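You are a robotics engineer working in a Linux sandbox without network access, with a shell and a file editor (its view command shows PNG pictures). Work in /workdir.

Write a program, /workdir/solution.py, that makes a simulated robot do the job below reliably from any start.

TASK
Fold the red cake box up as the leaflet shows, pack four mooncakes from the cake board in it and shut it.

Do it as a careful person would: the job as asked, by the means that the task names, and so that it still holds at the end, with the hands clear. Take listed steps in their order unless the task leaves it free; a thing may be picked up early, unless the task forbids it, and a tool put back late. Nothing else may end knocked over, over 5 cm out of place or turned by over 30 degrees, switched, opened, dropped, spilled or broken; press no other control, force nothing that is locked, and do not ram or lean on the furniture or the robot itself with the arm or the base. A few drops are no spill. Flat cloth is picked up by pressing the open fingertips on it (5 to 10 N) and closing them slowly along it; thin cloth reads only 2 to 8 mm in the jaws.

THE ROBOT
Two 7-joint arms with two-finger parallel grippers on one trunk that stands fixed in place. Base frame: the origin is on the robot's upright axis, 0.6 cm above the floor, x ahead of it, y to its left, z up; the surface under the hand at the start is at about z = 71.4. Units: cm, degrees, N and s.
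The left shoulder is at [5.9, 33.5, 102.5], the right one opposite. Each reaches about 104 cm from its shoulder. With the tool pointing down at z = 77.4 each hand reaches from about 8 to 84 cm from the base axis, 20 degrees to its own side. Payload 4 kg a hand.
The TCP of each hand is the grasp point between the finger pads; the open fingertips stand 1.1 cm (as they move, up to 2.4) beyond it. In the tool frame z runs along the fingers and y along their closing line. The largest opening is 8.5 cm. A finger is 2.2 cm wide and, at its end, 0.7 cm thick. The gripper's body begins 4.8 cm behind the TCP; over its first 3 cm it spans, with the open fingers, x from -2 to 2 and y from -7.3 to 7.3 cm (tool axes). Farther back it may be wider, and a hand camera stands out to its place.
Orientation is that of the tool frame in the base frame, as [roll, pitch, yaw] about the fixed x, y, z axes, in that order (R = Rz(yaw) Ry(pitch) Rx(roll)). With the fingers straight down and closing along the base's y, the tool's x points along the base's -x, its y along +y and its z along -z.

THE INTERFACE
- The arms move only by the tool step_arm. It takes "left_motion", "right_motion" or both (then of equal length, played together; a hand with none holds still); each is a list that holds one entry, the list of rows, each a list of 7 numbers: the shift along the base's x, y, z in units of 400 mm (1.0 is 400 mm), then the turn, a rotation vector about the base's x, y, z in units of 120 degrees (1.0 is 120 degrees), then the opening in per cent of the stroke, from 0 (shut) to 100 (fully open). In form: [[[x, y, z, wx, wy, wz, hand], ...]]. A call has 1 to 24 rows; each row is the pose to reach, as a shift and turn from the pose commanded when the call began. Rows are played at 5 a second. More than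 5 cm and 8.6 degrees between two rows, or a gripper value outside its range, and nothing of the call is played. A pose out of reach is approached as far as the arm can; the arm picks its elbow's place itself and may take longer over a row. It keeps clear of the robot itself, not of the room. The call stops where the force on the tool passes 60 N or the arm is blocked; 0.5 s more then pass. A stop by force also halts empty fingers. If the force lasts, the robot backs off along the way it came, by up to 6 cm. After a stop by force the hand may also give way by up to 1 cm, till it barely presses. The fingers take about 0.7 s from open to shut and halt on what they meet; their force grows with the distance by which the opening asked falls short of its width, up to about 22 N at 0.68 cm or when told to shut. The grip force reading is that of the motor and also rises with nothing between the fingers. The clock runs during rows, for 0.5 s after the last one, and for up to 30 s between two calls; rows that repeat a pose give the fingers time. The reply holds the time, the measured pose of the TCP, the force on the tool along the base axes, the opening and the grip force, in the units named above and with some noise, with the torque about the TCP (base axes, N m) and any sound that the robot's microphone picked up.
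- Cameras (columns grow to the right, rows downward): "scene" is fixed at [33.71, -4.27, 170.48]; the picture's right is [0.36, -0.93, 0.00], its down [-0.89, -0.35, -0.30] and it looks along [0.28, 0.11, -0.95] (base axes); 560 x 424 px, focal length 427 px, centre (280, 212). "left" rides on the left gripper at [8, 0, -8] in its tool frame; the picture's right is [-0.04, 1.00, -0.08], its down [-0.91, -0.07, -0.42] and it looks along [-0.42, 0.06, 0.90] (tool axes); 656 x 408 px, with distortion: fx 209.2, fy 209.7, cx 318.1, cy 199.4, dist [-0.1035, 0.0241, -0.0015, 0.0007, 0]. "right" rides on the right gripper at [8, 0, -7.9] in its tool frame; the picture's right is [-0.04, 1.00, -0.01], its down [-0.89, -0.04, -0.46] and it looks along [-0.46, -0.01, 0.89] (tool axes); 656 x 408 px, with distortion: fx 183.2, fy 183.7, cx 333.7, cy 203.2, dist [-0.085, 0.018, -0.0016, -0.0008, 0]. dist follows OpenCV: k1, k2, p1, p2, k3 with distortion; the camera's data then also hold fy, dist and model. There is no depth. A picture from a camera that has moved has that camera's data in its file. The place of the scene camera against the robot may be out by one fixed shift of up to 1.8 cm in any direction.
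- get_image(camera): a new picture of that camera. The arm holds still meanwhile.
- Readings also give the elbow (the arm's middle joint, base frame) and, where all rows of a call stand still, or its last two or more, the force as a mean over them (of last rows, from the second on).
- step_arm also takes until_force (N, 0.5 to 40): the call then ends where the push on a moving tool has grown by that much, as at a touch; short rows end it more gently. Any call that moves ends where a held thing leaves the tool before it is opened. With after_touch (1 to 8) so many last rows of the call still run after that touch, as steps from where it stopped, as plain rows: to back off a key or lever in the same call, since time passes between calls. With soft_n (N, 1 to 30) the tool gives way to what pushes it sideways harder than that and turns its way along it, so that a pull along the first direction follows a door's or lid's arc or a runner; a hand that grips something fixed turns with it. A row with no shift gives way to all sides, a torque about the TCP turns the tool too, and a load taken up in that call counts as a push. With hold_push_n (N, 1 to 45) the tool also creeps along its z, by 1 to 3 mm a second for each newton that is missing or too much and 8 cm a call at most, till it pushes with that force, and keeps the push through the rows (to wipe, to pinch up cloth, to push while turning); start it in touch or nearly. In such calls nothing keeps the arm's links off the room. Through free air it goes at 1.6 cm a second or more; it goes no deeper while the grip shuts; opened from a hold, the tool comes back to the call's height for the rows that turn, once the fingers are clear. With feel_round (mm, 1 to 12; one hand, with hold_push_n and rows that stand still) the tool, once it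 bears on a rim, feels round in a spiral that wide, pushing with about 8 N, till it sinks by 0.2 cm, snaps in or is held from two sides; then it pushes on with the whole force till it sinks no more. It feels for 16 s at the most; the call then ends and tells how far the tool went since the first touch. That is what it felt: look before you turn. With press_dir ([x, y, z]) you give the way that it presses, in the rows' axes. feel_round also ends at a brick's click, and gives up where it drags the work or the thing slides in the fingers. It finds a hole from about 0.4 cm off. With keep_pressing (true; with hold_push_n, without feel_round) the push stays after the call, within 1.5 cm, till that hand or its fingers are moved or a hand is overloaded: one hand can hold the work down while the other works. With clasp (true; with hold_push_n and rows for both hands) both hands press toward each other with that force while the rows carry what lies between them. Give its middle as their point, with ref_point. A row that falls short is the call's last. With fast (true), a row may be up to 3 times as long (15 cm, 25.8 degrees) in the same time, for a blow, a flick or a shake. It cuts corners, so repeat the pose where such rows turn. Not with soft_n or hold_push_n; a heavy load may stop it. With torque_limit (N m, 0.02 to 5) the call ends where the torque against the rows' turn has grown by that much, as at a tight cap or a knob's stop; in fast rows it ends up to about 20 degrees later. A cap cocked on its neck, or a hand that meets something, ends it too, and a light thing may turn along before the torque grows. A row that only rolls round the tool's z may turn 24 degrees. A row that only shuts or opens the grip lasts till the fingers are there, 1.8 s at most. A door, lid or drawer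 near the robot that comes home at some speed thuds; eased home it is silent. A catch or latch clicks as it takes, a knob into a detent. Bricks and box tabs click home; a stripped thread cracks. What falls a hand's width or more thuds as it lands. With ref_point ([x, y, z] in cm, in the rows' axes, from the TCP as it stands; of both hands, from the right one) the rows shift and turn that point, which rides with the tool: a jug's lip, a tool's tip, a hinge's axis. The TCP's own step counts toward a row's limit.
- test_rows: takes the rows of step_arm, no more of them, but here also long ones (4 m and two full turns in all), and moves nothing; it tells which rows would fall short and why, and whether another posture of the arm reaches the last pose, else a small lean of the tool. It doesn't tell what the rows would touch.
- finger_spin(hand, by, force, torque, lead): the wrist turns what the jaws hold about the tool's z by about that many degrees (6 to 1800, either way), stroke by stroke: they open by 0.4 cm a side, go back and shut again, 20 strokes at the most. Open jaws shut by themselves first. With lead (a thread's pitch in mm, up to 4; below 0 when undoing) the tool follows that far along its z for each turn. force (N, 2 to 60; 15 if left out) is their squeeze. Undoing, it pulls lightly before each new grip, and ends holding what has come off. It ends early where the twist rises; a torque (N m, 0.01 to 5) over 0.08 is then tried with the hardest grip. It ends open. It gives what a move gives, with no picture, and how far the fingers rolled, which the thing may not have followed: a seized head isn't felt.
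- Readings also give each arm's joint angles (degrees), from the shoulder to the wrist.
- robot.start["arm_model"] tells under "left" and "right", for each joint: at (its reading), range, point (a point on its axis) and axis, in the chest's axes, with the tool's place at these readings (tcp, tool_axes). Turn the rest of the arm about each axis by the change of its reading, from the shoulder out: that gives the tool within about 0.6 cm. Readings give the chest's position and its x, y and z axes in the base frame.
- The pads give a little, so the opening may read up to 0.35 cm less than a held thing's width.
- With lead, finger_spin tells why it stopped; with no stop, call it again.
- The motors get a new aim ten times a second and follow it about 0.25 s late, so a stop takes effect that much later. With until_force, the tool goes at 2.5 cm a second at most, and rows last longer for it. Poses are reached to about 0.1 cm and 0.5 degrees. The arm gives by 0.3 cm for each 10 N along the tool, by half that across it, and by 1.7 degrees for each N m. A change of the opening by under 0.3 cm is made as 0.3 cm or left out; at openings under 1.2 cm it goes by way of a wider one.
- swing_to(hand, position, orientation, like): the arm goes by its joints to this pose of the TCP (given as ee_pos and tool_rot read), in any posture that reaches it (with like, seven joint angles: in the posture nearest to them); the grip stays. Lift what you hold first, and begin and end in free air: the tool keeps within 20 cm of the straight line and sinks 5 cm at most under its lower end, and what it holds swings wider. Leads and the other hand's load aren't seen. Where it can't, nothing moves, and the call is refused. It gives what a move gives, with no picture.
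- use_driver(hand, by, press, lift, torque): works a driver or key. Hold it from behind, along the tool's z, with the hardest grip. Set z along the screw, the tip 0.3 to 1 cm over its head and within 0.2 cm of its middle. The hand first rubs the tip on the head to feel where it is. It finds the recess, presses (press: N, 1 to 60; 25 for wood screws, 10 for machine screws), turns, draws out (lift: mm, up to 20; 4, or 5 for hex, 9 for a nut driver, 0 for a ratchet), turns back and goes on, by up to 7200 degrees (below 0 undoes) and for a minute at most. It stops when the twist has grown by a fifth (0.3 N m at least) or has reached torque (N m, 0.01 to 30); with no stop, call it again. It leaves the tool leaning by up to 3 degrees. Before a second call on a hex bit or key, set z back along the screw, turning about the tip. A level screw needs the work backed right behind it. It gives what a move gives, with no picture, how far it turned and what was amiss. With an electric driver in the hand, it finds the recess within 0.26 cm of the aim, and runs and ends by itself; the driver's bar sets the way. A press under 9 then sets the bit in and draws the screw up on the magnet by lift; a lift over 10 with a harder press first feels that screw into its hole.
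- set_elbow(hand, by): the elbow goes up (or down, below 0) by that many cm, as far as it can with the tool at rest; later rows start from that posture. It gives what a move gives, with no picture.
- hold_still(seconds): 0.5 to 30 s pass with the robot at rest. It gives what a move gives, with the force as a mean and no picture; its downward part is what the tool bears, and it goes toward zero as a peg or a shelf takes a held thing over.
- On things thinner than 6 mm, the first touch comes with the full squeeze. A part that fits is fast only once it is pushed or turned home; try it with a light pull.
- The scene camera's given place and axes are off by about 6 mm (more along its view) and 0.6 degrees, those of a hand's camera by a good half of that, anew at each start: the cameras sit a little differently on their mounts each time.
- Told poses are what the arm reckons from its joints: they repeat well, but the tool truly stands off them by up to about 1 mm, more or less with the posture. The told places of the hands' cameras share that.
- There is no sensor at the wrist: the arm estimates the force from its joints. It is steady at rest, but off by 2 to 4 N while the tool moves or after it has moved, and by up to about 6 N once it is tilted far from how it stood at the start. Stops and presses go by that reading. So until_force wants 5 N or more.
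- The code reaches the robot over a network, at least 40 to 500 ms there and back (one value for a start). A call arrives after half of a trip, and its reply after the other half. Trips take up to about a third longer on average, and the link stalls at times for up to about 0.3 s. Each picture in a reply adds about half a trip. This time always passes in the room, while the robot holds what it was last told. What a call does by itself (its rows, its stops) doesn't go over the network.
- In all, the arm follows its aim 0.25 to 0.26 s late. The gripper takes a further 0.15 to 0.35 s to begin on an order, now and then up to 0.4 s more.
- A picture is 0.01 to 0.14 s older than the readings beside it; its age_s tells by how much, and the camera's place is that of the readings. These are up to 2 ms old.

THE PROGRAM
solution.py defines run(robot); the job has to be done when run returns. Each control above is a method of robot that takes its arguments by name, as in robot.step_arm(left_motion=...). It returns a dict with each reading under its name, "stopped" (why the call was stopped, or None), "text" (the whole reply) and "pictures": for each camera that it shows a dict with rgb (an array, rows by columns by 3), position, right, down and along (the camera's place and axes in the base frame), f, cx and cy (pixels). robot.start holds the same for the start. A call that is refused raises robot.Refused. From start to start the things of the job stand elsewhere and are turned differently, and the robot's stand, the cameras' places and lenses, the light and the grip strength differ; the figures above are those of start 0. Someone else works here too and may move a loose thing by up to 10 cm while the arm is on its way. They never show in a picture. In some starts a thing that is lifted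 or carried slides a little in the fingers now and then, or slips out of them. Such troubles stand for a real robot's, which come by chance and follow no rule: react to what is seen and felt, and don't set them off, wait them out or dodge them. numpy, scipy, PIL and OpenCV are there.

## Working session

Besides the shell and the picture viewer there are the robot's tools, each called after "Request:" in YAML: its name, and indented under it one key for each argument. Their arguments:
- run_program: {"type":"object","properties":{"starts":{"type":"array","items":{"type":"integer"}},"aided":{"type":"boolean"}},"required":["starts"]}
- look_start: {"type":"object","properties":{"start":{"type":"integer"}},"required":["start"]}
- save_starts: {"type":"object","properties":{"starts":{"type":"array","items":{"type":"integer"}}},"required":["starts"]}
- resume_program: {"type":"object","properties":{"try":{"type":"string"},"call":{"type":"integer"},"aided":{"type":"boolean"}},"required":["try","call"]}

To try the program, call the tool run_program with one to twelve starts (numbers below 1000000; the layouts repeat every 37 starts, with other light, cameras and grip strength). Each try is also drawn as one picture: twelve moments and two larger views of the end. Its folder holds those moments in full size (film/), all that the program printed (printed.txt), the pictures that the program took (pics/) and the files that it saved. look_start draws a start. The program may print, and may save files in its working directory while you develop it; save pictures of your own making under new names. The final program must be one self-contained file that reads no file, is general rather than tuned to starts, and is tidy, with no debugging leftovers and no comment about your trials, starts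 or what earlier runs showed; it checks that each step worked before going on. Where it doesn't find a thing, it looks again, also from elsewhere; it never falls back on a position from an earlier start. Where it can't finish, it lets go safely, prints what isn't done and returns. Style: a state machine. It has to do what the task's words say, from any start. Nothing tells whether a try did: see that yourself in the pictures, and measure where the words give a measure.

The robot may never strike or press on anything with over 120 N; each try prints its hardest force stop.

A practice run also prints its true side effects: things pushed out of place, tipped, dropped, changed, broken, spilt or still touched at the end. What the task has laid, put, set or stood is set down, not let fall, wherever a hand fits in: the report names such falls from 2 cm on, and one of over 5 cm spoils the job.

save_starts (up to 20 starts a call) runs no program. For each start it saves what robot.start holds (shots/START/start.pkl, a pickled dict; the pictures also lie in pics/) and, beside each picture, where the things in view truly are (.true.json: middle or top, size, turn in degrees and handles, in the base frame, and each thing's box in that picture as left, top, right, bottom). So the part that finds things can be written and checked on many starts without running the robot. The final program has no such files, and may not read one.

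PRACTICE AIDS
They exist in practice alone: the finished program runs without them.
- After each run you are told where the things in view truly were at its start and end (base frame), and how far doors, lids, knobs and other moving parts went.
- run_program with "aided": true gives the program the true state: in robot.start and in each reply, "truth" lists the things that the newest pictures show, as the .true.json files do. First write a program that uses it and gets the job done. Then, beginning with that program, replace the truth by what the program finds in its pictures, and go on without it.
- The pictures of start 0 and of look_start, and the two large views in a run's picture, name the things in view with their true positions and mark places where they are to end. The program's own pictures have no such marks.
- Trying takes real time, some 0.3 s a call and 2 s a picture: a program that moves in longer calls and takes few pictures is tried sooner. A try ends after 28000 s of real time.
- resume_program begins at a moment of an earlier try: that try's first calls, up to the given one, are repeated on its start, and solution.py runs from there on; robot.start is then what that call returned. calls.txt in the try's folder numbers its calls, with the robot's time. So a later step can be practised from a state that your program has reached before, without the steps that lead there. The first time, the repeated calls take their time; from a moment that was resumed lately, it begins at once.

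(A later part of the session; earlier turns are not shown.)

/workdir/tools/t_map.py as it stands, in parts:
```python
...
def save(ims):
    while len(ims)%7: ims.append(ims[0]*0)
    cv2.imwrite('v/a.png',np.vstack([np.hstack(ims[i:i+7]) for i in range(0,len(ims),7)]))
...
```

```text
truly, at the start (base frame, cm): red cake box middle [47.2, 11.0, 72.1], turned -122.0 degrees; mooncake middle [50.2, -21.8, 74.5], turned -88.0 degrees; red cake box inside top [47.3, 10.9, 72.3], turned -122.0 degrees; mooncake middle [41.6, -17.9, 74.5], turned 126.0 degrees; mooncake middle [42.0, -10.7, 74.5], turned -123.0 degrees; mooncake middle [50.4, -12.6, 74.5], turned 114.0 degrees; cake board middle [45.1, -15.1, 72.6], turned -4.0 degrees; red cake box right lid wing middle [59.7, -7.4, 72.1], turned to 0.0 degrees (shut 90.0, open 0.0); red cake box left side middle [52.4, 19.3, 72.1], turned to 0.0 degrees (shut 90.0, open 0.0); red cake box right back ear middle [50.6, -2.8, 72.1], turned to 0.0 degrees (shut 90.0, open 0.0); red cake box left front ear middle [43.5, 24.9, 72.1], turned to -0.0 degrees (shut 90.0, open 0.0); red cake box left back ear middle [61.1, 13.8, 72.1], turned to 0.0 degrees (shut 90.0, open 0.0); red cake box front wall middle [38.4, 16.5, 72.1], turned to -0.0 degrees (shut 90.0, open 0.0); red cake box back wall middle [55.9, 5.5, 72.1], turned to -0.0 degrees (shut 90.0, open 0.0); red cake box wall top middle [36.3, 17.9, 72.1], turned to -0.0 degrees (shut 90.0, open 0.0); red cake box inner wall middle [34.3, 19.2, 72.1], turned to 0.0 degrees (shut 90.0, open 0.0)
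truly, at the end (base frame, cm): red cake box middle [46.6, 11.3, 72.1], turned -79.0 degrees; red cake box inside top [46.7, 11.4, 72.3], turned -79.0 degrees; cake board middle [45.1, -15.1, 72.6], turned -4.0 degrees; red cake box left lid wing middle [45.6, 18.4, 74.8], turned to 92.9 degrees (shut 90.0, open 0.0); red cake box left side middle [45.1, 18.8, 74.3], turned to 90.5 degrees (shut 90.0, open 0.0); red cake box right side middle [48.1, 3.8, 74.3], turned to 89.7 degrees (shut 90.0, open 0.0); red cake box right lid wing middle [48.4, 4.4, 74.8], turned to 92.4 degrees (shut 90.0, open 0.0); red cake box wall top middle [38.9, 9.8, 76.5], turned to 86.8 degrees (shut 90.0, open 0.0); red cake box lid middle [47.3, 11.5, 76.4], turned to 93.0 degrees (shut 90.0, open 0.0); red cake box lid flap middle [39.7, 10.0, 74.7], turned to 86.4 degrees (shut 90.0, open 0.0); red cake box inner wall middle [39.2, 9.9, 74.3], turned to 92.3 degrees (shut 90.0, open 0.0); red cake box front wall middle [38.5, 9.7, 74.3], turned to 89.3 degrees (shut 90.0, open 0.0); red cake box back wall middle [54.7, 13.0, 74.3], turned to 87.1 degrees (shut 90.0, open 0.0)
truly, parts that move: red cake box right lid wing turns from 90 (shut) to 0 (open) degrees: 0 at the start, 0 to 159.2 on the way, 92.4 at the end; red cake box left side turns from 90 (shut) to 0 (open) degrees: 0 at the start, 0 to 155.9 on the way, 90.5 at the end; red cake box right back ear turns from 90 (shut) to 0 (open) degrees: 0 at the start, -62.3 to 160.3 on the way, 89.3 at the end; red cake box left front ear turns from 90 (shut) to 0 (open) degrees: -0 at the start, -63 to 159.8 on the way, 89.6 at the end; red cake box left back ear turns from 90 (shut) to 0 (open) degrees: 0 at the start, -62.9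 to 162.2 on the way, 89.4 at the end; red cake box front wall turns from 90 (shut) to 0 (open) degrees: -0 at the start, -0 to 90.7 on the way, 89.3 at the end; red cake box back wall turns from 90 (shut) to 0 (open) degrees: -0 at the start, -0.4 to 90.7 on the way, 87.1 at the end; red cake box wall top turns from 90 (shut) to 0 (open) degrees: -0 at the start, -0 to 90.3 on the way, 86.8 at the end
The box is folded, packed and shut.

start 178: the program ran to its end; ended at 1283 s after 710 calls; force stops 0; side effects: none; picture: runs/116_start178/film.png
truly, at the start (base frame, cm): red cake box middle [48.4, 5.1, 71.5], turned -22.0 degrees; mooncake middle [45.7, -27.0, 73.8], turned -10.0 degrees; red cake box inside top [48.4, 5.2, 71.6], turned -22.0 degrees; mooncake middle [51.1, -20.7, 73.8], turned 149.0 degrees; mooncake middle [51.9, -32.4, 73.8], turned 1.0 degrees; mooncake middle [57.8, -21.7, 73.8], turned -73.0 degrees; red cake box back wall middle [52.3, 14.6, 71.5], turned to -0.0 degrees (shut 90.0, open 0.0); red cake box right back ear middle [61.3, 10.9, 71.5], turned to 0.0 degrees (shut 90.0, open 0.0); red cake box right side middle [57.5, 1.4, 71.5], turned to 0.0 degrees (shut 90.0, open 0.0); red cake box left back ear middle [43.2, 18.3, 71.5], turned to 0.0 degrees (shut 90.0, open 0.0); red cake box lid middle [55.9, 23.7, 71.5], turned to 0.0 degrees (shut 90.0, open 0.0); red cake box left side middle [39.3, 8.8, 71.5], turned to 0.0 degrees (shut 90.0, open 0.0); red cake box right lid wing middle [64.2, 20.7, 71.5], turned to 0.0 degrees (shut 90.0, open 0.0); red cake box front wall middle [44.5, -4.5, 71.5], turned to -0.0 degrees (shut 90.0, open 0.0); red cake box left lid wing middle [47.8, 27.3,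 71.5], turned to 0.0 degrees (shut 90.0, open 0.0); red cake box right front ear middle [53.5, -8.4, 71.5], turned to -0.0 degrees (shut 90.0, open 0.0)
truly, at the end (base frame, cm): red cake box middle [52.4, 5.7, 71.5], turned -87.0 degrees; red cake box inside top [52.6, 5.7, 71.6], turned -87.0 degrees; red cake box left lid wing middle [52.5, 12.9, 74.2], turned to 92.3 degrees (shut 90.0, open 0.0); red cake box right lid wing middle [53.2, -1.4, 74.2], turned to 91.7 degrees (shut 90.0, open 0.0); red cake box left side middle [52.1, 13.4, 73.7], turned to 90.4 degrees (shut 90.0, open 0.0); red cake box right side middle [52.8, -2.0, 73.7], turned to 89.0 degrees (shut 90.0, open 0.0); cake board middle [51.8, -26.4, 72.0], turned -117.0 degrees; red cake box lid middle [53.1, 5.8, 75.8], turned to 92.5 degrees (shut 90.0, open 0.0); red cake box wall top middle [44.6, 5.4, 75.8], turned to 85.9 degrees (shut 90.0, open 0.0); red cake box lid flap middle [45.4, 5.4, 74.1], turned to 86.9 degrees (shut 90.0, open 0.0); red cake box inner wall middle [45.0, 5.4, 73.7], turned to 93.2 degrees (shut 90.0, open 0.0); red cake box front wall middle [44.3, 5.4, 73.7], turned to 89.3 degrees (shut 90.0, open 0.0); red cake box back wall middle [60.7, 6.1, 73.7], turned to 87.3 degrees (shut 90.0, open 0.0)
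truly, parts that move: red cake box back wall turns from 90 (shut) to 0 (open) degrees: -0 at the start, -0.6 to 90.6 on the way, 87.3 at the end; red cake box right back ear turns from 90 (shut) to 0 (open) degrees: 0 at the start, -55.9 to 159.3 on the way, 89.3 at the end; red cake box right side turns from 90 (shut) to 0 (open) degrees: 0 at the start, 0 to 153.8 on the way, 89 at the end; red cake box left back ear turns from 90 (shut) to 0 (open) degrees: 0 at the start, -63.2 to 160.1 on the way, 89.4 at the end; red cake box lid turns from 90 (shut) to 0 (open) degrees: 0 at the start, -1 to 92.5 on the way, 92.5 at the end; red cake box left side turns from 90 (shut) to 0 (open) degrees: 0 at the start, 0 to 155.9 on the way, 90.4 at the end; red cake box right lid wing turns from 90 (shut) to 0 (open) degrees: 0 at the start, 0 to 158.5 on the way, 91.7 at the end; red cake box front wall turns from 90 (shut) to 0 (open) degrees: -0 at the start, -0 to 90.7 on the way, 89.3 at the end
The box is folded, packed and shut.

start 179: the program ran to its end; ended at 1282 s after 771 calls; force stops 0; side effects: none; picture: runs/116_start179/film.png
truly, at the start (base frame, cm): red cake box middle [64.0, 21.0, 72.0], turned 36.0 degrees; mooncake middle [87.4, -12.2, 74.5], turned 177.0 degrees; red cake box inside top [63.9, 21.2, 72.1], turned 36.0 degrees; mooncake middle [79.4, -4.5, 74.5], turned -68.0 degrees; mooncake middle [85.9, -6.2, 74.5], turned -21.0 degrees; mooncake middle [77.9, -15.9, 74.5], turned 171.0 degrees; red cake box left back ear middle [50.1, 23.6, 72.0], turned to 0.0 degrees (shut 90.0, open 0.0); red cake box left side middle [56.1, 15.3, 72.0], turned to 0.0 degrees (shut 90.0, open 0.0); red cake box back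 wall middle [57.9, 29.4, 72.0], turned to -0.0 degrees (shut 90.0, open 0.0); red cake box left lid wing middle [44.9, 32.4, 72.0], turned to 0.0 degrees (shut 90.0, open 0.0); red cake box left front ear middle [62.3, 6.8, 72.0], turned to -0.0 degrees (shut 90.0, open 0.0); red cake box lid middle [52.2, 37.3, 72.0], turned to 0.0 degrees (shut 90.0, open 0.0); red cake box front wall middle [70.1, 12.7, 72.0], turned to -0.0 degrees (shut 90.0, open 0.0); red cake box wall top middle [71.5, 10.7, 72.0], turned to -0.0 degrees (shut 90.0, open 0.0); red cake box right back ear middle [65.9, 35.1, 72.0], turned to 0.0 degrees (shut 90.0, open 0.0); red cake box right side middle [72.0, 26.8, 72.0], turned to 0.0 degrees (shut 90.0, open 0.0)
truly, at the end (base frame, cm): red cake box middle [61.4, 9.9, 72.0], turned -70.0 degrees; red cake box inside top [61.6, 10.0, 72.1], turned -70.0 degrees; red cake box right side middle [64.1, 2.7, 74.1], turned to 89.1 degrees (shut 90.0, open 0.0); red cake box right lid wing middle [64.3, 3.3, 74.6], turned to 89.6 degrees (shut 90.0, open 0.0); red cake box left lid wing middle [59.4, 16.8, 74.6], turned to 90.4 degrees (shut 90.0, open 0.0); red cake box left side middle [58.8, 17.1, 74.1], turned to 90.1 degrees (shut 90.0, open 0.0); red cake box wall top middle [54.0, 7.2, 76.3], turned to 90.5 degrees (shut 90.0, open 0.0); red cake box lid flap middle [54.8, 7.5, 74.5], turned to 86.3 degrees (shut 90.0, open 0.0); red cake box lid middle [62.1, 10.2, 76.2], turned to 93.1 degrees (shut 90.0, open 0.0); red cake box inner wall middle [54.4, 7.4, 74.1], turned to 88.6 degrees (shut 90.0, open 0.0); red cake box front wall middle [53.7, 7.1, 74.1], turned to 89.3 degrees (shut 90.0, open 0.0); red cake box back wall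 middle [69.2, 12.8, 74.1], turned to 87.0 degrees (shut 90.0, open 0.0); cake board middle [83.5, -8.7, 72.4], turned 10.0 degrees; cake box leaflet middle [102.3, 38.8, 85.1], turned -60.0 degrees
truly, parts that move: red cake box left back ear turns from 90 (shut) to 0 (open) degrees: 0 at the start, -50.4 to 160.8 on the way, 89.3 at the end; red cake box left side turns from 90 (shut) to 0 (open) degrees: 0 at the start, 0 to 152.3 on the way, 90.1 at the end; red cake box back wall turns from 90 (shut) to 0 (open) degrees: -0 at the start, -0.7 to 90.6 on the way, 87 at the end; red cake box left lid wing turns from 90 (shut) to 0 (open) degrees: 0 at the start, 0 to 156.6 on the way, 90.4 at the end; red cake box left front ear turns from 90 (shut) to 0 (open) degrees: -0 at the start, -50.5 to 159 on the way, 89.5 at the end; red cake box lid turns from 90 (shut) to 0 (open) degrees: 0 at the start, -0.9 to 93.1 on the way, 93.1 at the end; red cake box front wall turns from 90 (shut) to 0 (open) degrees: -0 at the start, -0 to 90.8 on the way, 89.3 at the end; red cake box wall top turns from 90 (shut) to 0 (open) degrees: -0 at the start, -0 to 98.4 on the way, 90.5 at the end
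The box is folded, packed and shut.

start 180: the program ran to its end; ended at 1119 s after 650 calls; force stops 0; side effects: none; picture: runs/116_start180/film.png
truly, at the start (base frame, cm): red cake box middle [45.0, 17.0, 72.6], turned -43.0 degrees; mooncake middle [47.1, -8.3, 75.0], turned 99.0 degrees; red cake box inside top [45.1, 17.2, 72.7], turned -43.0 degrees; mooncake middle [49.4, -17.4, 75.0], turned -100.0 degrees; mooncake middle [54.7, -11.8, 75.0], turned -175.0 degrees; mooncake middle [42.1, -12.3, 75.0], turned -103.0 degrees; cake board middle [48.3, -12.4, 73.0], turned 63.0 degrees; red cake box back wall middle [52.0, 24.6, 72.6], turned to -0.0 degrees (shut 90.0, open 0.0); red cake box right back ear middle [59.2, 17.9, 72.6], turned to 0.0 degrees (shut 90.0, open 0.0); red cake box right side middle [52.2, 10.4, 72.6], turned to 0.0 degrees (shut 90.0, open 0.0); red cake box left back ear middle [44.8, 31.2, 72.6], turned to 0.0 degrees (shut 90.0, open 0.0); red cake box left side middle [37.8, 23.7, 72.6], turned to 0.0 degrees (shut 90.0, open 0.0); red cake box lid middle [58.7, 31.8, 72.6], turned to 0.0 degrees (shut 90.0, open 0.0); red cake box right lid wing middle [65.4, 26.0, 72.6], turned to 0.0 degrees (shut 90.0, open 0.0); red cake box front wall middle [38.0, 9.5, 72.6], turned to -0.0 degrees (shut 90.0, open 0.0); red cake box right front ear middle [45.0, 2.7, 72.6], turned to -0.0 degrees (shut 90.0, open 0.0)
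truly, at the end (base frame, cm): red cake box inside top [45.9, 13.0, 72.7], turned -89.0 degrees; cake board middle [48.3, -12.4, 73.0], turned 63.0 degrees; red cake box left side middle [45.5, 20.6, 74.8], turned to 91.1 degrees (shut 90.0, open 0.0); red cake box left lid wing middle [45.9, 20.1, 75.1], turned to 92.4 degrees (shut 90.0, open 0.0); red cake box right side middle [45.9, 5.3, 74.8], turned to 89.2 degrees (shut 90.0, open 0.0); red cake box right lid wing middle [46.2, 5.9, 75.1], turned to 91.3 degrees (shut 90.0, open 0.0); red cake box right front ear middle [38.0, 7.8, 74.8], turned to 89.5 degrees (shut 90.0, open 0.0); red cake box lid middle [46.3, 13.0, 76.7], turned to 92.2 degrees (shut 90.0, open 0.0); red cake box wall top middle [37.9, 12.8, 76.9], turned to 90.8 degrees (shut 90.0, open 0.0); red cake box lid flap middle [38.6, 12.8, 74.8], turned to 87.8 degrees (shut 90.0, open 0.0); red cake box inner wall middle [38.3, 12.8, 74.8], turned to 88.2 degrees (shut 90.0, open 0.0); red cake box front wall middle [37.5, 12.8, 74.8], turned to 89.3 degrees (shut 90.0, open 0.0); red cake box back wall middle [53.9, 13.2, 74.8], turned to 89.1 degrees (shut 90.0, open 0.0)
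truly, parts that move: red cake box back wall turns from 90 (shut) to 0 (open) degrees: -0 at the start, -1.1 to 90.6 on the way, 89.1 at the end; red cake box right back ear turns from 90 (shut) to 0 (open) degrees: 0 at the start, -60.4 to 157.9 on the way, 89.5 at the end; red cake box right side turns from 90 (shut) to 0 (open) degrees: 0 at the start, 0 to 155.1 on the way, 89.2 at the end; red cake box left back ear turns from 90 (shut) to 0 (open) degrees: 0 at the start, -68.2 to 160.4 on the way, 89.7 at the end; red cake box left side turns from 90 (shut) to 0 (open) degrees: 0 at the start, 0 to 157.5 on the way, 91.1 at the end; red cake box lid turns from 90 (shut) to 0 (open) degrees: 0 at the start, -0.9 to 92.2 on the way, 92.2 at the end; red cake box right lid wing turns from 90 (shut) to 0 (open) degrees: 0 at the start, 0 to 158.5 on the way, 91.3 at the end; red cake box front wall turns from 90 (shut) to 0 (open) degrees: -0 at the start, -0 to 90.8 on the way, 89.3 at the end
The box is folded, packed and shut.

start 181: the program ran to its end; ended at 1128 s after 654 calls; force stops 0; side effects: none; picture: runs/116_start181/film.png
truly, at the start (base frame, cm): red cake box middle [48.4, 5.7, 71.7], turned -88.0 degrees; mooncake middle [49.7, -16.3, 74.1], turned 116.0 degrees; red cake box inside top [48.5, 5.7, 71.8], turned -88.0 degrees; mooncake middle [58.5, -15.6, 74.1], turned -158.0 degrees; mooncake middle [49.7, -29.2, 74.1], turned 38.0 degrees; mooncake middle [56.2, -25.2, 74.1], turned -35.0 degrees; cake board middle [53.7, -22.5, 72.1], turned 101.0 degrees; red cake box left side middle [48.1, 15.5, 71.7], turned to 0.0 degrees (shut 90.0, open 0.0); red cake box left back ear middle [58.4, 15.7, 71.7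], turned to 0.0 degrees (shut 90.0, open 0.0); red cake box back wall middle [58.7, 6.0, 71.7], turned to -0.0 degrees (shut 90.0, open 0.0); red cake box left front ear middle [37.6, 15.2, 71.7], turned to -0.0 degrees (shut 90.0, open 0.0); red cake box left lid wing middle [68.5, 15.1, 71.7], turned to 0.0 degrees (shut 90.0, open 0.0); red cake box front wall middle [38.0, 5.4, 71.7], turned to -0.0 degrees (shut 90.0, open 0.0); red cake box lid middle [68.5, 6.2, 71.7], turned to 0.0 degrees (shut 90.0, open 0.0); red cake box wall top middle [35.6, 5.3, 71.7], turned to -0.0 degrees (shut 90.0, open 0.0); red cake box right side middle [48.6, -4.1, 71.7], turned to 0.0 degrees (shut 90.0, open 0.0)
truly, at the end (base frame, cm): red cake box middle [47.7, 8.0, 71.7], turned -89.0 degrees; red cake box inside top [47.9, 8.0, 71.8], turned -89.0 degrees; red cake box left side middle [47.5, 15.6, 73.8], turned to 90.4 degrees (shut 90.0, open 0.0); red cake box left lid wing middle [47.8, 15.1, 74.2], turned to 92.6 degrees (shut 90.0, open 0.0); red cake box right side middle [47.9, 0.3, 73.8], turned to 89.2 degrees (shut 90.0, open 0.0); red cake box right lid wing middle [48.2, 0.9, 74.2], turned to 92.3 degrees (shut 90.0, open 0.0); cake board middle [53.7, -22.5, 72.1], turned 101.0 degrees; red cake box right front ear middle [40.0, 2.8, 73.9], turned to 89.5 degrees (shut 90.0, open 0.0); red cake box lid middle [48.3, 8.0, 75.8], turned to 92.5 degrees (shut 90.0, open 0.0); red cake box wall top middle [39.8, 7.8, 76.0], turned to 85.6 degrees (shut 90.0, open 0.0); red cake box lid flap middle [40.6, 7.8, 73.9], turned to 87.4 degrees (shut 90.0, open 0.0); red cake box inner wall middle [40.2, 7.8, 73.9], turned to 93.4 degrees (shut 90.0, open 0.0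); red cake box front wall middle [39.5, 7.8, 73.8], turned to 89.3 degrees (shut 90.0, open 0.0); red cake box back wall middle [55.9, 8.2, 73.8], turned to 88.8 degrees (shut 90.0, open 0.0)
truly, parts that move: red cake box left side turns from 90 (shut) to 0 (open) degrees: 0 at the start, 0 to 156.7 on the way, 90.4 at the end; red cake box left back ear turns from 90 (shut) to 0 (open) degrees: 0 at the start, -65.7 to 159 on the way, 89.5 at the end; red cake box back wall turns from 90 (shut) to 0 (open) degrees: -0 at the start, -0.5 to 90.6 on the way, 88.8 at the end; red cake box left front ear turns from 90 (shut) to 0 (open) degrees: -0 at the start, -65.8 to 159.7 on the way, 89.6 at the end; red cake box left lid wing turns from 90 (shut) to 0 (open) degrees: 0 at the start, 0 to 159.9 on the way, 92.6 at the end; red cake box front wall turns from 90 (shut) to 0 (open) degrees: -0 at the start, -0 to 90.8 on the way, 89.3 at the end; red cake box lid turns from 90 (shut) to 0 (open) degrees: 0 at the start, -1 to 92.5 on the way, 92.5 at the end; red cake box wall top turns from 90 (shut) to 0 (open) degrees: -0 at the start, -0 to 89.5 on the way, 85.6 at the end
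The box is folded, packed and shut.

start 182: the program ran to its end; ended at 1175 s after 688 calls; force stops 0; side effects: none; picture: runs/116_start182/film.png
truly, at the start (base frame, cm): red cake box middle [54.5, 17.8, 72.5], turned -83.0 degrees; mooncake middle [73.0, -10.1, 75.0], turned 66.0 degrees; red cake box inside top [54.7, 17.9, 72.7], turned -83.0 degrees; mooncake middle [63.3, -17.0, 75.0], turned 175.0 degrees; mooncake middle [65.2, -5.2, 75.0], turned 88.0 degrees; mooncake middle [57.8, -8.7, 75.0], turned -15.0 degrees; red cake box left side middle [53.4, 27.6, 72.5], turned to 0.0 degrees (shut 90.0, open 0.0); red cake box left back ear middle [63.5, 28.8, 72.5], turned to 0.0 degrees (shut 90.0, open 0.0); red cake box left front ear middle [42.9, 26.3, 72.5], turned to -0.0 degrees (shut 90.0, open 0.0); red cake box back wall middle [64.8, 19.1, 72.5], turned to -0.0 degrees (shut 90.0, open 0.0); red cake box front wall middle [44.3, 16.6, 72.5], turned to -0.0 degrees (shut 90.0, open 0.0); red cake box left lid wing middle [73.7, 29.1, 72.5], turned to 0.0 degrees (shut 90.0, open 0.0); red cake box wall top middle [41.8, 16.3, 72.5], turned to -0.0 degrees (shut 90.0, open 0.0); red cake box inner wall middle [39.4, 16.0, 72.5], turned to 0.0 degrees (shut 90.0, open 0.0); red cake box lid middle [74.5, 20.3, 72.5], turned to 0.0 degrees (shut 90.0, open 0.0); red cake box right side middle [55.7, 8.1, 72.5], turned to 0.0 degrees (shut 90.0, open 0.0)
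truly, at the end (base frame, cm): red cake box middle [46.2, 12.0, 72.5], turned -80.0 degrees; red cake box inside top [46.3, 12.0, 72.7], turned -80.0 degrees; red cake box left lid wing middle [45.3, 19.1, 75.1], turned to 92.5 degrees (shut 90.0, open 0.0); red cake box left side middle [44.8, 19.5, 74.7], turned to 90.0 degrees (shut 90.0, open 0.0); red cake box right side middle [47.5, 4.5, 74.7], turned to 89.1 degrees (shut 90.0, open 0.0); red cake box right lid wing middle [47.9, 5.0, 75.1], turned to 90.8 degrees (shut 90.0, open 0.0); red cake box wall top middle [38.4, 10.6, 76.8], turned to 89.8 degrees (shut 90.0, open 0.0); red cake box lid middle [46.9, 12.1, 76.8], turned to 93.2 degrees (shut 90.0, open 0.0); red cake box lid flap middle [39.3, 10.8, 75.0], turned to 86.3 degrees (shut 90.0, open 0.0); red cake box inner wall middle [38.8, 10.7, 74.7], turned to 89.3 degrees (shut 90.0, open 0.0); red cake box front wall middle [38.1, 10.6, 74.7], turned to 89.3 degrees (shut 90.0, open 0.0); red cake box back wall middle [54.3, 13.5, 74.7], turned to 87.1 degrees (shut 90.0, open 0.0); cake board middle [66.0, -10.4, 73.0], turned -141.0 degrees
truly, parts that move: red cake box left side turns from 90 (shut) to 0 (open) degrees: 0 at the start, 0 to 155.1 on the way, 90 at the end; red cake box left back ear turns from 90 (shut) to 0 (open) degrees: 0 at the start, -60.5 to 161.6 on the way, 89.6 at the end; red cake box left front ear turns from 90 (shut) to 0 (open) degrees: -0 at the start, -60.5 to 160 on the way, 89.5 at the end; red cake box back wall turns from 90 (shut) to 0 (open) degrees: -0 at the start, -0.6 to 90.6 on the way, 87.1 at the end; red cake box front wall turns from 90 (shut) to 0 (open) degrees: -0 at the start, -0 to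 90.7 on the way, 89.3 at the end; red cake box left lid wing turns from 90 (shut) to 0 (open) degrees: 0 at the start, 0 to 159.6 on the way, 92.5 at the end; red cake box wall top turns from 90 (shut) to 0 (open) degrees: -0 at the start, -0 to 93.9 on the way, 89.8 at the end; red cake box inner wall turns from 90 (shut) to 0 (open) degrees: 0 at the start, 0 to 135.3 on the way, 89.3 at the end
The box is folded, packed and shut.

start 183: the program ran to its end; ended at 1352 s after 659 calls; force stops 0; side effects: none; picture: runs/116_start183/film.png
truly, at the start (base frame, cm): red cake box middle [55.9, 13.0, 72.1], turned -87.0 degrees; mooncake middle [65.6, -8.8, 74.5], turned 91.0 degrees; red cake box inside top [56.0, 13.0, 72.2], turned -87.0 degrees; mooncake middle [78.0, -14.1, 74.5], turned -144.0 degrees; mooncake middle [74.3, -6.9, 74.5], turned -25.0 degrees; mooncake middle [71.5, -15.6, 74.5], turned -174.0 degrees; red cake box left side middle [55.4, 22.8, 72.1], turned to 0.0 degrees (shut 90.0, open 0.0); red cake box front wall middle [45.5, 12.4, 72.1], turned to -0.0 degrees (shut 90.0, open 0.0); red cake box left front ear middle [44.8, 22.2, 72.1], turned to -0.0 degrees (shut 90.0, open 0.0); red cake box wall top middle [43.1, 12.3, 72.1], turned to 0.0 degrees (shut 90.0, open 0.0); red cake box inner wall middle [40.6, 12.2, 72.1], turned to 0.0 degrees (shut 90.0, open 0.0); red cake box right side middle [56.4, 3.2, 72.1], turned to 0.0 degrees (shut 90.0, open 0.0); red cake box back wall middle [66.2, 13.5, 72.1], turned to -0.0 degrees (shut 90.0, open 0.0); red cake box right front ear middle [45.9, 2.6, 72.1], turned to -0.0 degrees (shut 90.0, open 0.0); red cake box left back ear middle [65.6, 23.3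, 72.1], turned to 0.0 degrees (shut 90.0, open 0.0); red cake box right back ear middle [66.6, 3.7, 72.1], turned to 0.0 degrees (shut 90.0, open 0.0)
truly, at the end (base frame, cm): red cake box middle [51.0, 8.9, 72.1], turned -80.0 degrees; red cake box inside top [51.1, 8.9, 72.2], turned -80.0 degrees; red cake box left lid wing middle [50.2, 16.0, 74.7], turned to 92.9 degrees (shut 90.0, open 0.0); red cake box left side middle [49.7, 16.4, 74.3], turned to 90.3 degrees (shut 90.0, open 0.0); red cake box right side middle [52.3, 1.3, 74.3], turned to 89.3 degrees (shut 90.0, open 0.0); red cake box right lid wing middle [52.6, 2.0, 74.7], turned to 93.0 degrees (shut 90.0, open 0.0); red cake box wall top middle [43.2, 7.6, 76.4], turned to 88.6 degrees (shut 90.0, open 0.0); red cake box lid middle [51.7, 9.0, 76.3], turned to 93.5 degrees (shut 90.0, open 0.0); red cake box lid flap middle [44.0, 7.7, 74.5], turned to 86.0 degrees (shut 90.0, open 0.0); red cake box inner wall middle [43.6, 7.6, 74.3], turned to 90.4 degrees (shut 90.0, open 0.0); red cake box front wall middle [42.9, 7.5, 74.3], turned to 89.3 degrees (shut 90.0, open 0.0); red cake box back wall middle [59.1, 10.3, 74.3], turned to 87.1 degrees (shut 90.0, open 0.0); cake board middle [73.5, -10.6, 72.6], turned -165.0 degrees
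truly, parts that move: red cake box left side turns from 90 (shut) to 0 (open) degrees: 0 at the start, 0 to 155.7 on the way, 90.3 at the end; red cake box front wall turns from 90 (shut) to 0 (open) degrees: -0 at the start, -0 to 90.8 on the way, 89.3 at the end; red cake box left front ear turns from 90 (shut) to 0 (open) degrees: -0 at the start, -62.3 to 161.1 on the way, 89.5 at the end; red cake box wall top turns from 90 (shut) to 0 (open) degrees: 0 at the start, 0 to 97.8 on the way, 88.6 at the end; red cake box inner wall turns from 90 (shut) to 0 (open) degrees: 0 at the start, 0 to 105.3 on the way, 90.4 at the end; red cake box right side turns from 90 (shut) to 0 (open) degrees: 0 at the start, 0 to 155.1 on the way, 89.3 at the end; red cake box back wall turns from 90 (shut) to 0 (open) degrees: -0 at the start, -0.5 to 90.7 on the way, 87.1 at the end; red cake box right front ear turns from 90 (shut) to 0 (open) degrees: -0 at the start, -60.5 to 158.5 on the way, 89.5 at the end
The box is folded, packed and shut.

start 184: the program ran to its end; ended at 1427 s after 731 calls; force stops 0; side effects: none; picture: runs/116_start184/film.png
truly, at the start (base frame, cm): red cake box middle [62.0, 17.1, 71.7], turned -33.0 degrees; mooncake middle [87.9, -9.5, 74.0], turned 94.0 degrees; red cake box inside top [62.1, 17.3, 71.9], turned -33.0 degrees; mooncake middle [75.4, -10.5, 74.0], turned 77.0 degrees; mooncake middle [81.1, -3.1, 74.0], turned 70.0 degrees; mooncake middle [81.9, -19.2, 74.0], turned 166.0 degrees; red cake box left side middle [53.8, 22.5, 71.7], turned to 0.0 degrees (shut 90.0, open 0.0); red cake box left front ear middle [48.0, 13.7, 71.7], turned to -0.0 degrees (shut 90.0, open 0.0); red cake box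 left back ear middle [59.4, 31.1, 71.7], turned to 0.0 degrees (shut 90.0, open 0.0); red cake box front wall middle [56.3, 8.5, 71.7], turned to -0.0 degrees (shut 90.0, open 0.0); red cake box back wall middle [67.6, 25.8, 71.7], turned to -0.0 degrees (shut 90.0, open 0.0); red cake box wall top middle [54.9, 6.4, 71.7], turned to -0.0 degrees (shut 90.0, open 0.0); red cake box left lid wing middle [65.8, 39.0, 71.7], turned to 0.0 degrees (shut 90.0, open 0.0); red cake box inner wall middle [53.6, 4.4, 71.7], turned to 0.0 degrees (shut 90.0, open 0.0); red cake box lid middle [73.0, 33.9, 71.7], turned to 0.0 degrees (shut 90.0, open 0.0); red cake box right side middle [70.2, 11.7, 71.7], turned to 0.0 degrees (shut 90.0, open 0.0)
truly, at the end (base frame, cm): red cake box middle [62.4, 8.0, 71.7], turned -64.0 degrees; red cake box inside top [62.5, 8.1, 71.9], turned -64.0 degrees; red cake box right side middle [65.7, 1.1, 73.9], turned to 89.1 degrees (shut 90.0, open 0.0); red cake box left lid wing middle [59.7, 14.7, 74.3], turned to 91.0 degrees (shut 90.0, open 0.0); red cake box right lid wing middle [65.9, 1.8, 74.3], turned to 92.1 degrees (shut 90.0, open 0.0); red cake box left side middle [59.1, 14.9, 73.9], turned to 90.1 degrees (shut 90.0, open 0.0); red cake box wall top middle [55.3, 4.7, 76.0], turned to 90.4 degrees (shut 90.0, open 0.0); red cake box lid flap middle [56.0, 5.0, 74.2], turned to 86.2 degrees (shut 90.0, open 0.0); red cake box front wall middle [55.0, 4.5, 73.9], turned to 89.3 degrees (shut 90.0, open 0.0); red cake box inner wall middle [55.6, 4.8, 73.9], turned to 88.6 degrees (shut 90.0, open 0.0); red cake box lid middle [63.0, 8.4, 76.0], turned to 93.3 degrees (shut 90.0, open 0.0); red cake box back wall middle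 [69.8, 11.6, 73.9], turned to 87.1 degrees (shut 90.0, open 0.0); cake board middle [81.7, -11.1, 72.2], turned -38.0 degrees
truly, parts that move: red cake box left side turns from 90 (shut) to 0 (open) degrees: 0 at the start, 0 to 156.9 on the way, 90.1 at the end; red cake box left front ear turns from 90 (shut) to 0 (open) degrees: -0 at the start, -66.4 to 162.6 on the way, 89.5 at the end; red cake box left back ear turns from 90 (shut) to 0 (open) degrees: 0 at the start, -66.3 to 162.2 on the way, 89.3 at the end; red cake box front wall turns from 90 (shut) to 0 (open) degrees: -0 at the start, -0 to 90.7 on the way, 89.3 at the end; red cake box back wall turns from 90 (shut) to 0 (open) degrees: -0 at the start, -0.4 to 90.7 on the way, 87.1 at the end; red cake box wall top turns from 90 (shut) to 0 (open) degrees: -0 at the start, -0 to 97.3 on the way, 90.4 at the end; red cake box left lid wing turns from 90 (shut) to 0 (open) degrees: 0 at the start, 0 to 156.8 on the way, 91 at the end; red cake box inner wall turns from 90 (shut) to 0 (open) degrees: 0 at the start, 0 to 97.7 on the way, 88.6 at the end
The box is folded, packed and shut.

start 185: the program ran to its end; ended at 1254 s after 682 calls; force stops 0; side effects: none; picture: runs/116_start185/film.png
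truly, at the start (base frame, cm): red cake box middle [52.4, 16.9, 71.5], turned -54.0 degrees; mooncake middle [59.0, -17.3, 73.9], turned -100.0 degrees; red cake box inside top [52.5, 17.1, 71.7], turned -54.0 degrees; mooncake middle [55.5, -10.9, 73.9], turned 81.0 degrees; mooncake middle [64.3, -9.5, 73.9], turned 150.0 degrees; mooncake middle [59.3, -4.7, 73.9], turned 117.0 degrees; red cake box left side middle [46.6, 24.9, 71.5], turned to 0.0 degrees (shut 90.0, open 0.0); red cake box front wall middle [44.0, 10.9, 71.5], turned to -0.0 degrees (shut 90.0, open 0.0); red cake box back wall middle [60.7, 23.0, 71.5], turned to -0.0 degrees (shut 90.0, open 0.0); red cake box right side middle [58.2, 9.0, 71.5], turned to 0.0 degrees (shut 90.0, open 0.0); red cake box wall top middle [42.0, 9.4, 71.5], turned to -0.0 degrees (shut 90.0, open 0.0); red cake box left front ear middle [38.1, 18.6, 71.5], turned to -0.0 degrees (shut 90.0, open 0.0); red cake box left back ear middle [54.9, 30.9, 71.5], turned to 0.0 degrees (shut 90.0, open 0.0); red cake box inner wall middle [40.0, 7.9, 71.5], turned to 0.0 degrees (shut 90.0, open 0.0); red cake box right front ear middle [49.6, 2.8, 71.5], turned to -0.0 degrees (shut 90.0, open 0.0); red cake box right back ear middle [66.4, 15.1, 71.5], turned to 0.0 degrees (shut 90.0, open 0.0)
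truly, at the end (base frame, cm): red cake box middle [45.8, 12.1, 71.5], turned -77.0 degrees; red cake box inside top [46.0, 12.1, 71.7], turned -77.0 degrees; red cake box left lid wing middle [44.5, 19.1, 74.2], turned to 92.6 degrees (shut 90.0, open 0.0); red cake box left side middle [44.1, 19.5, 73.7], turned to 90.2 degrees (shut 90.0, open 0.0); red cake box right lid wing middle [47.7, 5.1, 74.2], turned to 90.2 degrees (shut 90.0, open 0.0); red cake box right side middle [47.5, 4.6, 73.7], turned to 89.0 degrees (shut 90.0, open 0.0); cake board middle [60.3, -9.6, 72.0], turned 130.0 degrees; red cake box lid middle [46.4, 12.2, 75.8], turned to 91.5 degrees (shut 90.0, open 0.0); red cake box wall top middle [38.2, 10.3, 75.9], turned to 86.1 degrees (shut 90.0, open 0.0); red cake box lid flap middle [38.9, 10.5, 74.1], turned to 88.3 degrees (shut 90.0, open 0.0); red cake box inner wall middle [38.5, 10.4, 73.8], turned to 92.9 degrees (shut 90.0, open 0.0); red cake box back wall middle [53.8, 13.9, 73.7], turned to 88.8 degrees (shut 90.0, open 0.0); red cake box front wall middle [37.8, 10.3, 73.7], turned to 89.3 degrees (shut 90.0, open 0.0)
truly, parts that move: red cake box left side turns from 90 (shut) to 0 (open) degrees: 0 at the start, 0 to 157.1 on the way, 90.2 at the end; red cake box front wall turns from 90 (shut) to 0 (open) degrees: -0 at the start, -0 to 90.9 on the way, 89.3 at the end; red cake box back wall turns from 90 (shut) to 0 (open) degrees: -0 at the start, -0.8 to 90.6 on the way, 88.8 at the end; red cake box right side turns from 90 (shut) to 0 (open) degrees: 0 at the start, 0 to 149.8 on the way, 89 at the end; red cake box wall top turns from 90 (shut) to 0 (open) degrees: -0 at the start, -0 to 90.2 on the way,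 86.1 at the end; red cake box left front ear turns from 90 (shut) to 0 (open) degrees: -0 at the start, -66.9 to 157.5 on the way, 89.5 at the end; red cake box left back ear turns from 90 (shut) to 0 (open) degrees: 0 at the start, -66.9 to 158.2 on the way, 89.5 at the end; red cake box inner wall turns from 90 (shut) to 0 (open) degrees: 0 at the start, 0 to 131.4 on the way, 92.9 at the end
The box is folded, packed and shut.
```

```bash
cd /workdir && ls runs/116_start174/film runs/116_start174/pics | tail -32 | tr '\n' ' '; ls runs/116_start174/film | tr '\n' ' '; cat > /tmp/sheet.py <<'E'
import glob
from PIL import Image, ImageDraw
im=Image.new('RGB',(1500,1000))
for i,s in enumerate(range(174,186)):
    d=f'/workdir/runs/116_start{s}'
    R=sorted(glob.glob(d+'/pics/*right.png')+glob.glob(d+'/pics/*right.jpg'),key=lambda f:int(f.split('/')[-1].split('_')[0]))
    a=Image.open(R[-3]).convert('RGB').crop((270,90,450,270)).resize((250,250),Image.LANCZOS)
    F=sorted(f for f in glob.glob(d+'/film/*') if f.endswith(('png','jpg')))
    F=[f for f in F if 'right' not in f and 'left' not in f]
    b=Image.open(F[-1]).convert('RGB'); w,h=b.size; b=b.crop(((w-h)//2,0,(w+h)//2,h)).resize((250,250),Image.LANCZOS)
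    x,y=i%3*500,i//3*250; im.paste(a,(x,y)); im.paste(b,(x+250,y)); ImageDraw.Draw(im).text((x+4,y+4),str(s),fill='yellow')
im.save('/workdir/v/sheet116.png')
E
python3 /tmp/sheet.py; grep -n "def roll_inner_wall" -A62 src/p5_job.py
```

```text
539_right.json 539_right.png 577_left.json 577_left.png 579_left.json 579_left.png 586_left.json 586_left.png 588_right.json 588_right.png 590_right.json 590_right.png 592_right.json 592_right.png 594_right.json 594_right.png 631_left.json 631_left.png 633_left.json 633_left.png 639_left.json 639_left.png 641_right.json 641_right.png 644_left.json 644_left.png 647_left.json 647_left.png 669_left.json 669_left.png 670_right.json 670_right.png 00_0s.png 01_38s.png 02_76s.png 03_117s.png 04_173s.png 05_248s.png 06_393s.png 07_542s.png 08_716s.png 09_839s.png 10_980s.png 11_1125s.png 402:    def roll_inner_wall(self):
403-        """Draw the inner wall over the ears, pinch it upright and press on it till its tabs click."""
404-        arms = self.arms
405-        if self.box['front'] < 33:
406-            self.fold_front()
407-        self.in_work = {'front': range(20, 91, 10), 'rim': (3, 30, 87), 'inner': (45, 70, 93)}
408-        box = self.hold_for_front()
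409-
410-        def astride(y, z, lean, squeeze=0):
411-            """The inner fingertip at y, z and the outer finger against the front wall or its top."""
412-            point = box.point(2.3, y, z + 0.3)
413-            slant = leaning(leaning(upright(-box.ex), box.ex, 22), box.ey, lean)
414-            rotation = arms.in_reach(RIGHT, point, slant, box.ex)
415-            _, inward, up = rotation[:, 1] @ box.axes
416-            span = 4.4 if z > 5 else (y + 8.3) / inward if up > 0 else (y + 8.3) * inward + (z - 4.5) * up
417-            return Pose(point - rotation[:, 1] * span / 2, rotation, span - squeeze)
418-
419-        def pinch(*places):
420-            for place in places:
421-                arms.move(RIGHT, astride(*place), step=0.3, dwell=2)
422-
423-        def on_rim(z, y=-7.7, x=-4.7):
424-            return arms.reaching(LEFT, box.point(x, y, z), leaning(upright(box.ey), -box.ex, 42), axis=Z)
425-
426-        arms.travel(RIGHT, astride(-14.5, 14, -10).shifted(12 * box.ex), astride(-14.5, 11, -20))
427-        ceiling = np.interp(box['rim'] + box['inner'], [55, 85], [7.1, 5.4])
428-        over_the_top = ((-14.5, 6, -20), (-11, 6.6, -20), (-8.5, 7.1, -25), (-7, 7.1, -30),
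429-                        (-6.1, 6.6, -30), (-5.6, 6, -30), (-5.2, 5.4, -30))
430-        arms.move(RIGHT, *(astride(y, min(z, ceiling), lean) for y, z, lean in over_the_top), step=1)
431-        pinch((-5, 4.8, -25), (-5.2, 3.9, -20), (-5.7, 3, -10), (-6.3, 2.4, 0), (-6.5, 2.3, 18), (-6.6, 2.2, 36, 0.3),
432-              (-7, 2, 36, 0.7), (-7.1, 1.9, 18, 0.3), (-7.35, 1.5, 0))
433-        if arms.opening(RIGHT) > 1.5 or box['front'] > 80:
434-            # The tabs have run aground short of their slots: take the wall lower down and lift it.
435-            pinch((-5.3, 2.5, 0), (-5.3, 1, 0), (-6, 1, 0), (-6.6, 1.3, 0), (-7.35, 1.7, 0), (-7.35, 1.9, 0, 0.9))
436-        require(0.6 < arms.opening(RIGHT) < 1.7, 'the inner wall jams')
437-        self.lift_off(LEFT)
438-        arms.travel(LEFT, on_rim(11, x=-7), on_rim(6), step=2)
439-        for _ in range(3):
440-            arms.move(LEFT, on_rim(arms.measured(LEFT).tip[2] - box['z'] - 1.7, -7.2), step=0.4, dwell=3)
441-        arms.move(RIGHT, astride(-7.35, 1.8, 0, -2), dwell=4)
442-        arms.move(RIGHT, *(arms.aim[RIGHT].shifted(x * box.ex + z * Z) for x, z in ((3, 7), (12, 12))), step=3)
443-        self.lift_off(LEFT)
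444-        box = self.inspect(LOCKED)
445-        require(arms.clicks and box['front'] > 80, 'the inner wall has not locked')
446-        self.box = box.changed(LOCKED)
447-        self.loose -= set(LOCKED)
448-
449-
```

View /workdir/v/sheet116.png

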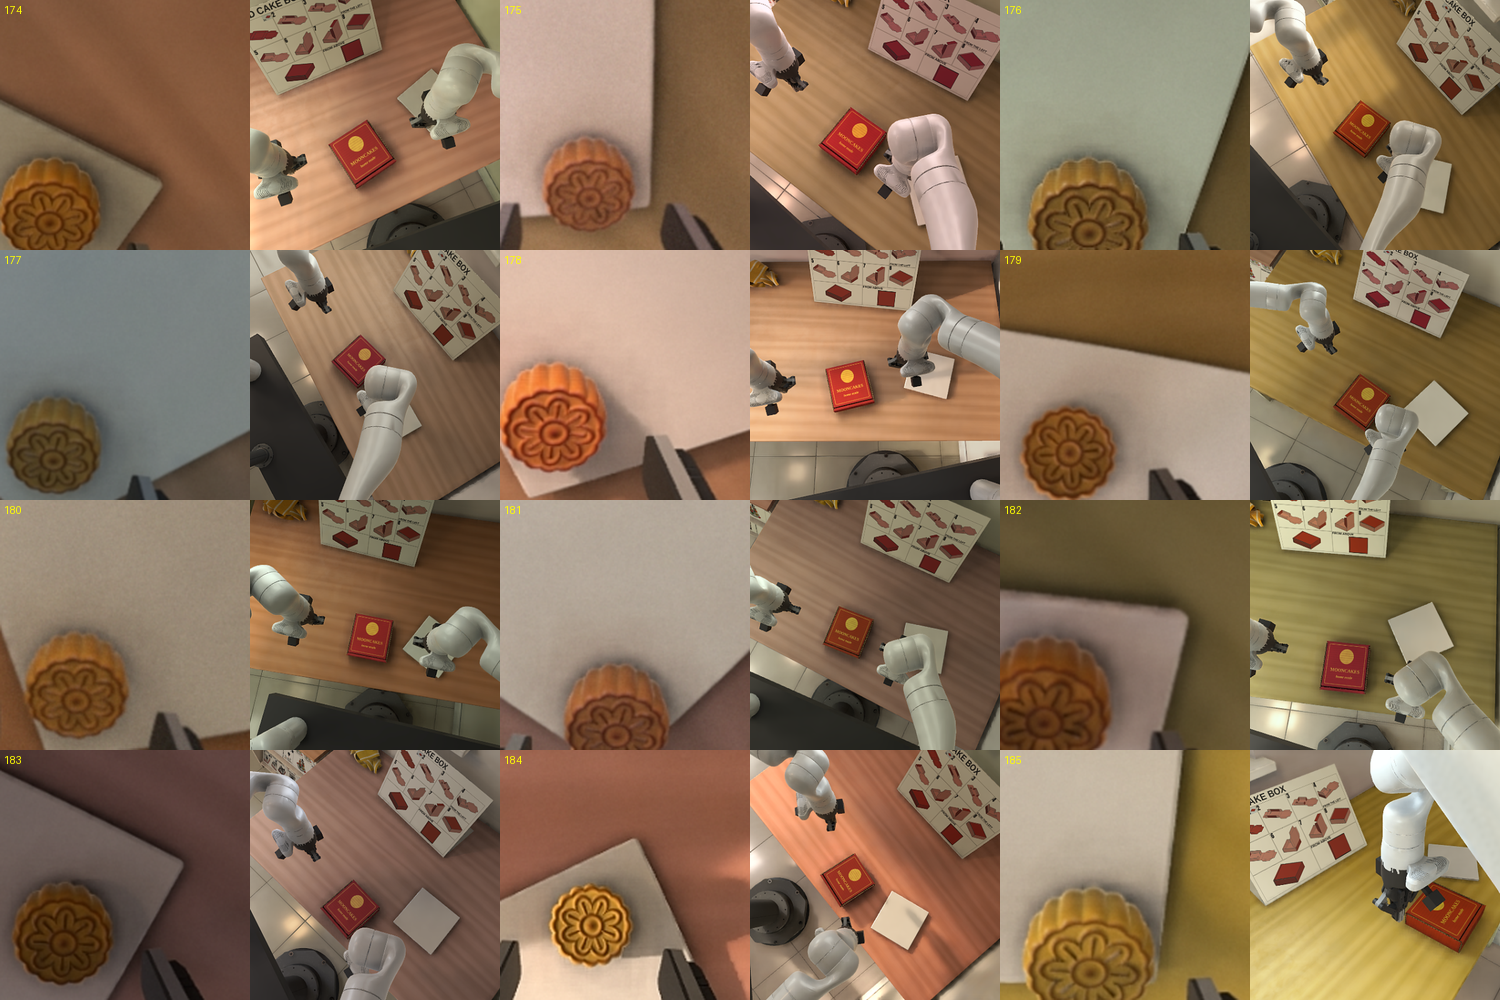

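```bash
cd /workdir && cat > /tmp/sheet.py <<'E'
import glob
from PIL import Image, ImageDraw
im=Image.new('RGB',(1320,440))
for i,s in enumerate(range(174,186)):
    d=f'/workdir/runs/116_start{s}'
    R=sorted(glob.glob(d+'/pics/*right.png'),key=lambda f:int(f.split('/')[-1].split('_')[0]))
    a=Image.open(R[-2]).convert('RGB').crop((240,40,480,280)).resize((220,220),Image.LANCZOS)
    x,y=i%6*220,i//6*220; im.paste(a,(x,y)); ImageDraw.Draw(im).text((x+4,y+4),str(s),fill='yellow')
im.save('/workdir/v/sheet116b.png')
E
python3 /tmp/sheet.py; cmp solution.py runs/116_start185/solution.py && echo "solution.py is the file that was run"; grep -nic "truth\|pickle\|debug\|trial" solution.py; grep -n "#" solution.py | grep -v -- "-----" | cut -c1-170
```

```text
solution.py is the file that was run
0
183:        r2 = np.arange(0, 18, 0.1)  # the lens model folds back on itself far outside the picture
366:SIGHT, CELL = 36, 0.4   # how far around its aim a picture is searched, and in what steps
497:# What a stretch of the work asks of the box's place, as points of the box frame: where there
498:# must be table underneath, where it must be bare, and where each arm's wrist has to get to.
615:NEAR, REACH = 26, 70.5  # how near to the shoulder and how far from it the wrist may come
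616:HAND_LENGTH = 31.0      # from the wrist to the TCP
617:FINGER_HALF = 1.1       # half the width of a finger
683:    MIDDLE_AZIMUTH = {LEFT: 315, RIGHT: 45}     # with the last joint in the middle of its range
854:        self.bias = np.zeros(3)  # by how much the one camera that watches the box misplaces it
855:        self.in_work = {}        # the creases being folded, with the angles that they may have
856:        self.loose = set()       # the creases that were folded and that nothing holds
858:    # -- looking
893:    # -- moving
1257:            # The tabs have run aground short of their slots: take the wall lower down and lift it.
1444:    LIGHT_GRIP, FIRM_GRIP = 0.65, 2.5   # N
```

View /workdir/v/sheet116b.png

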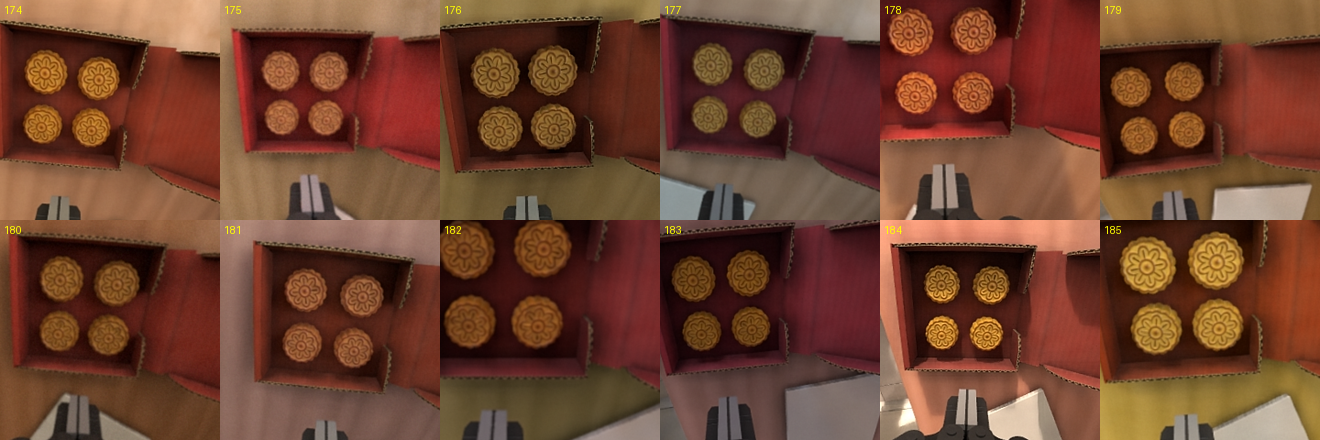

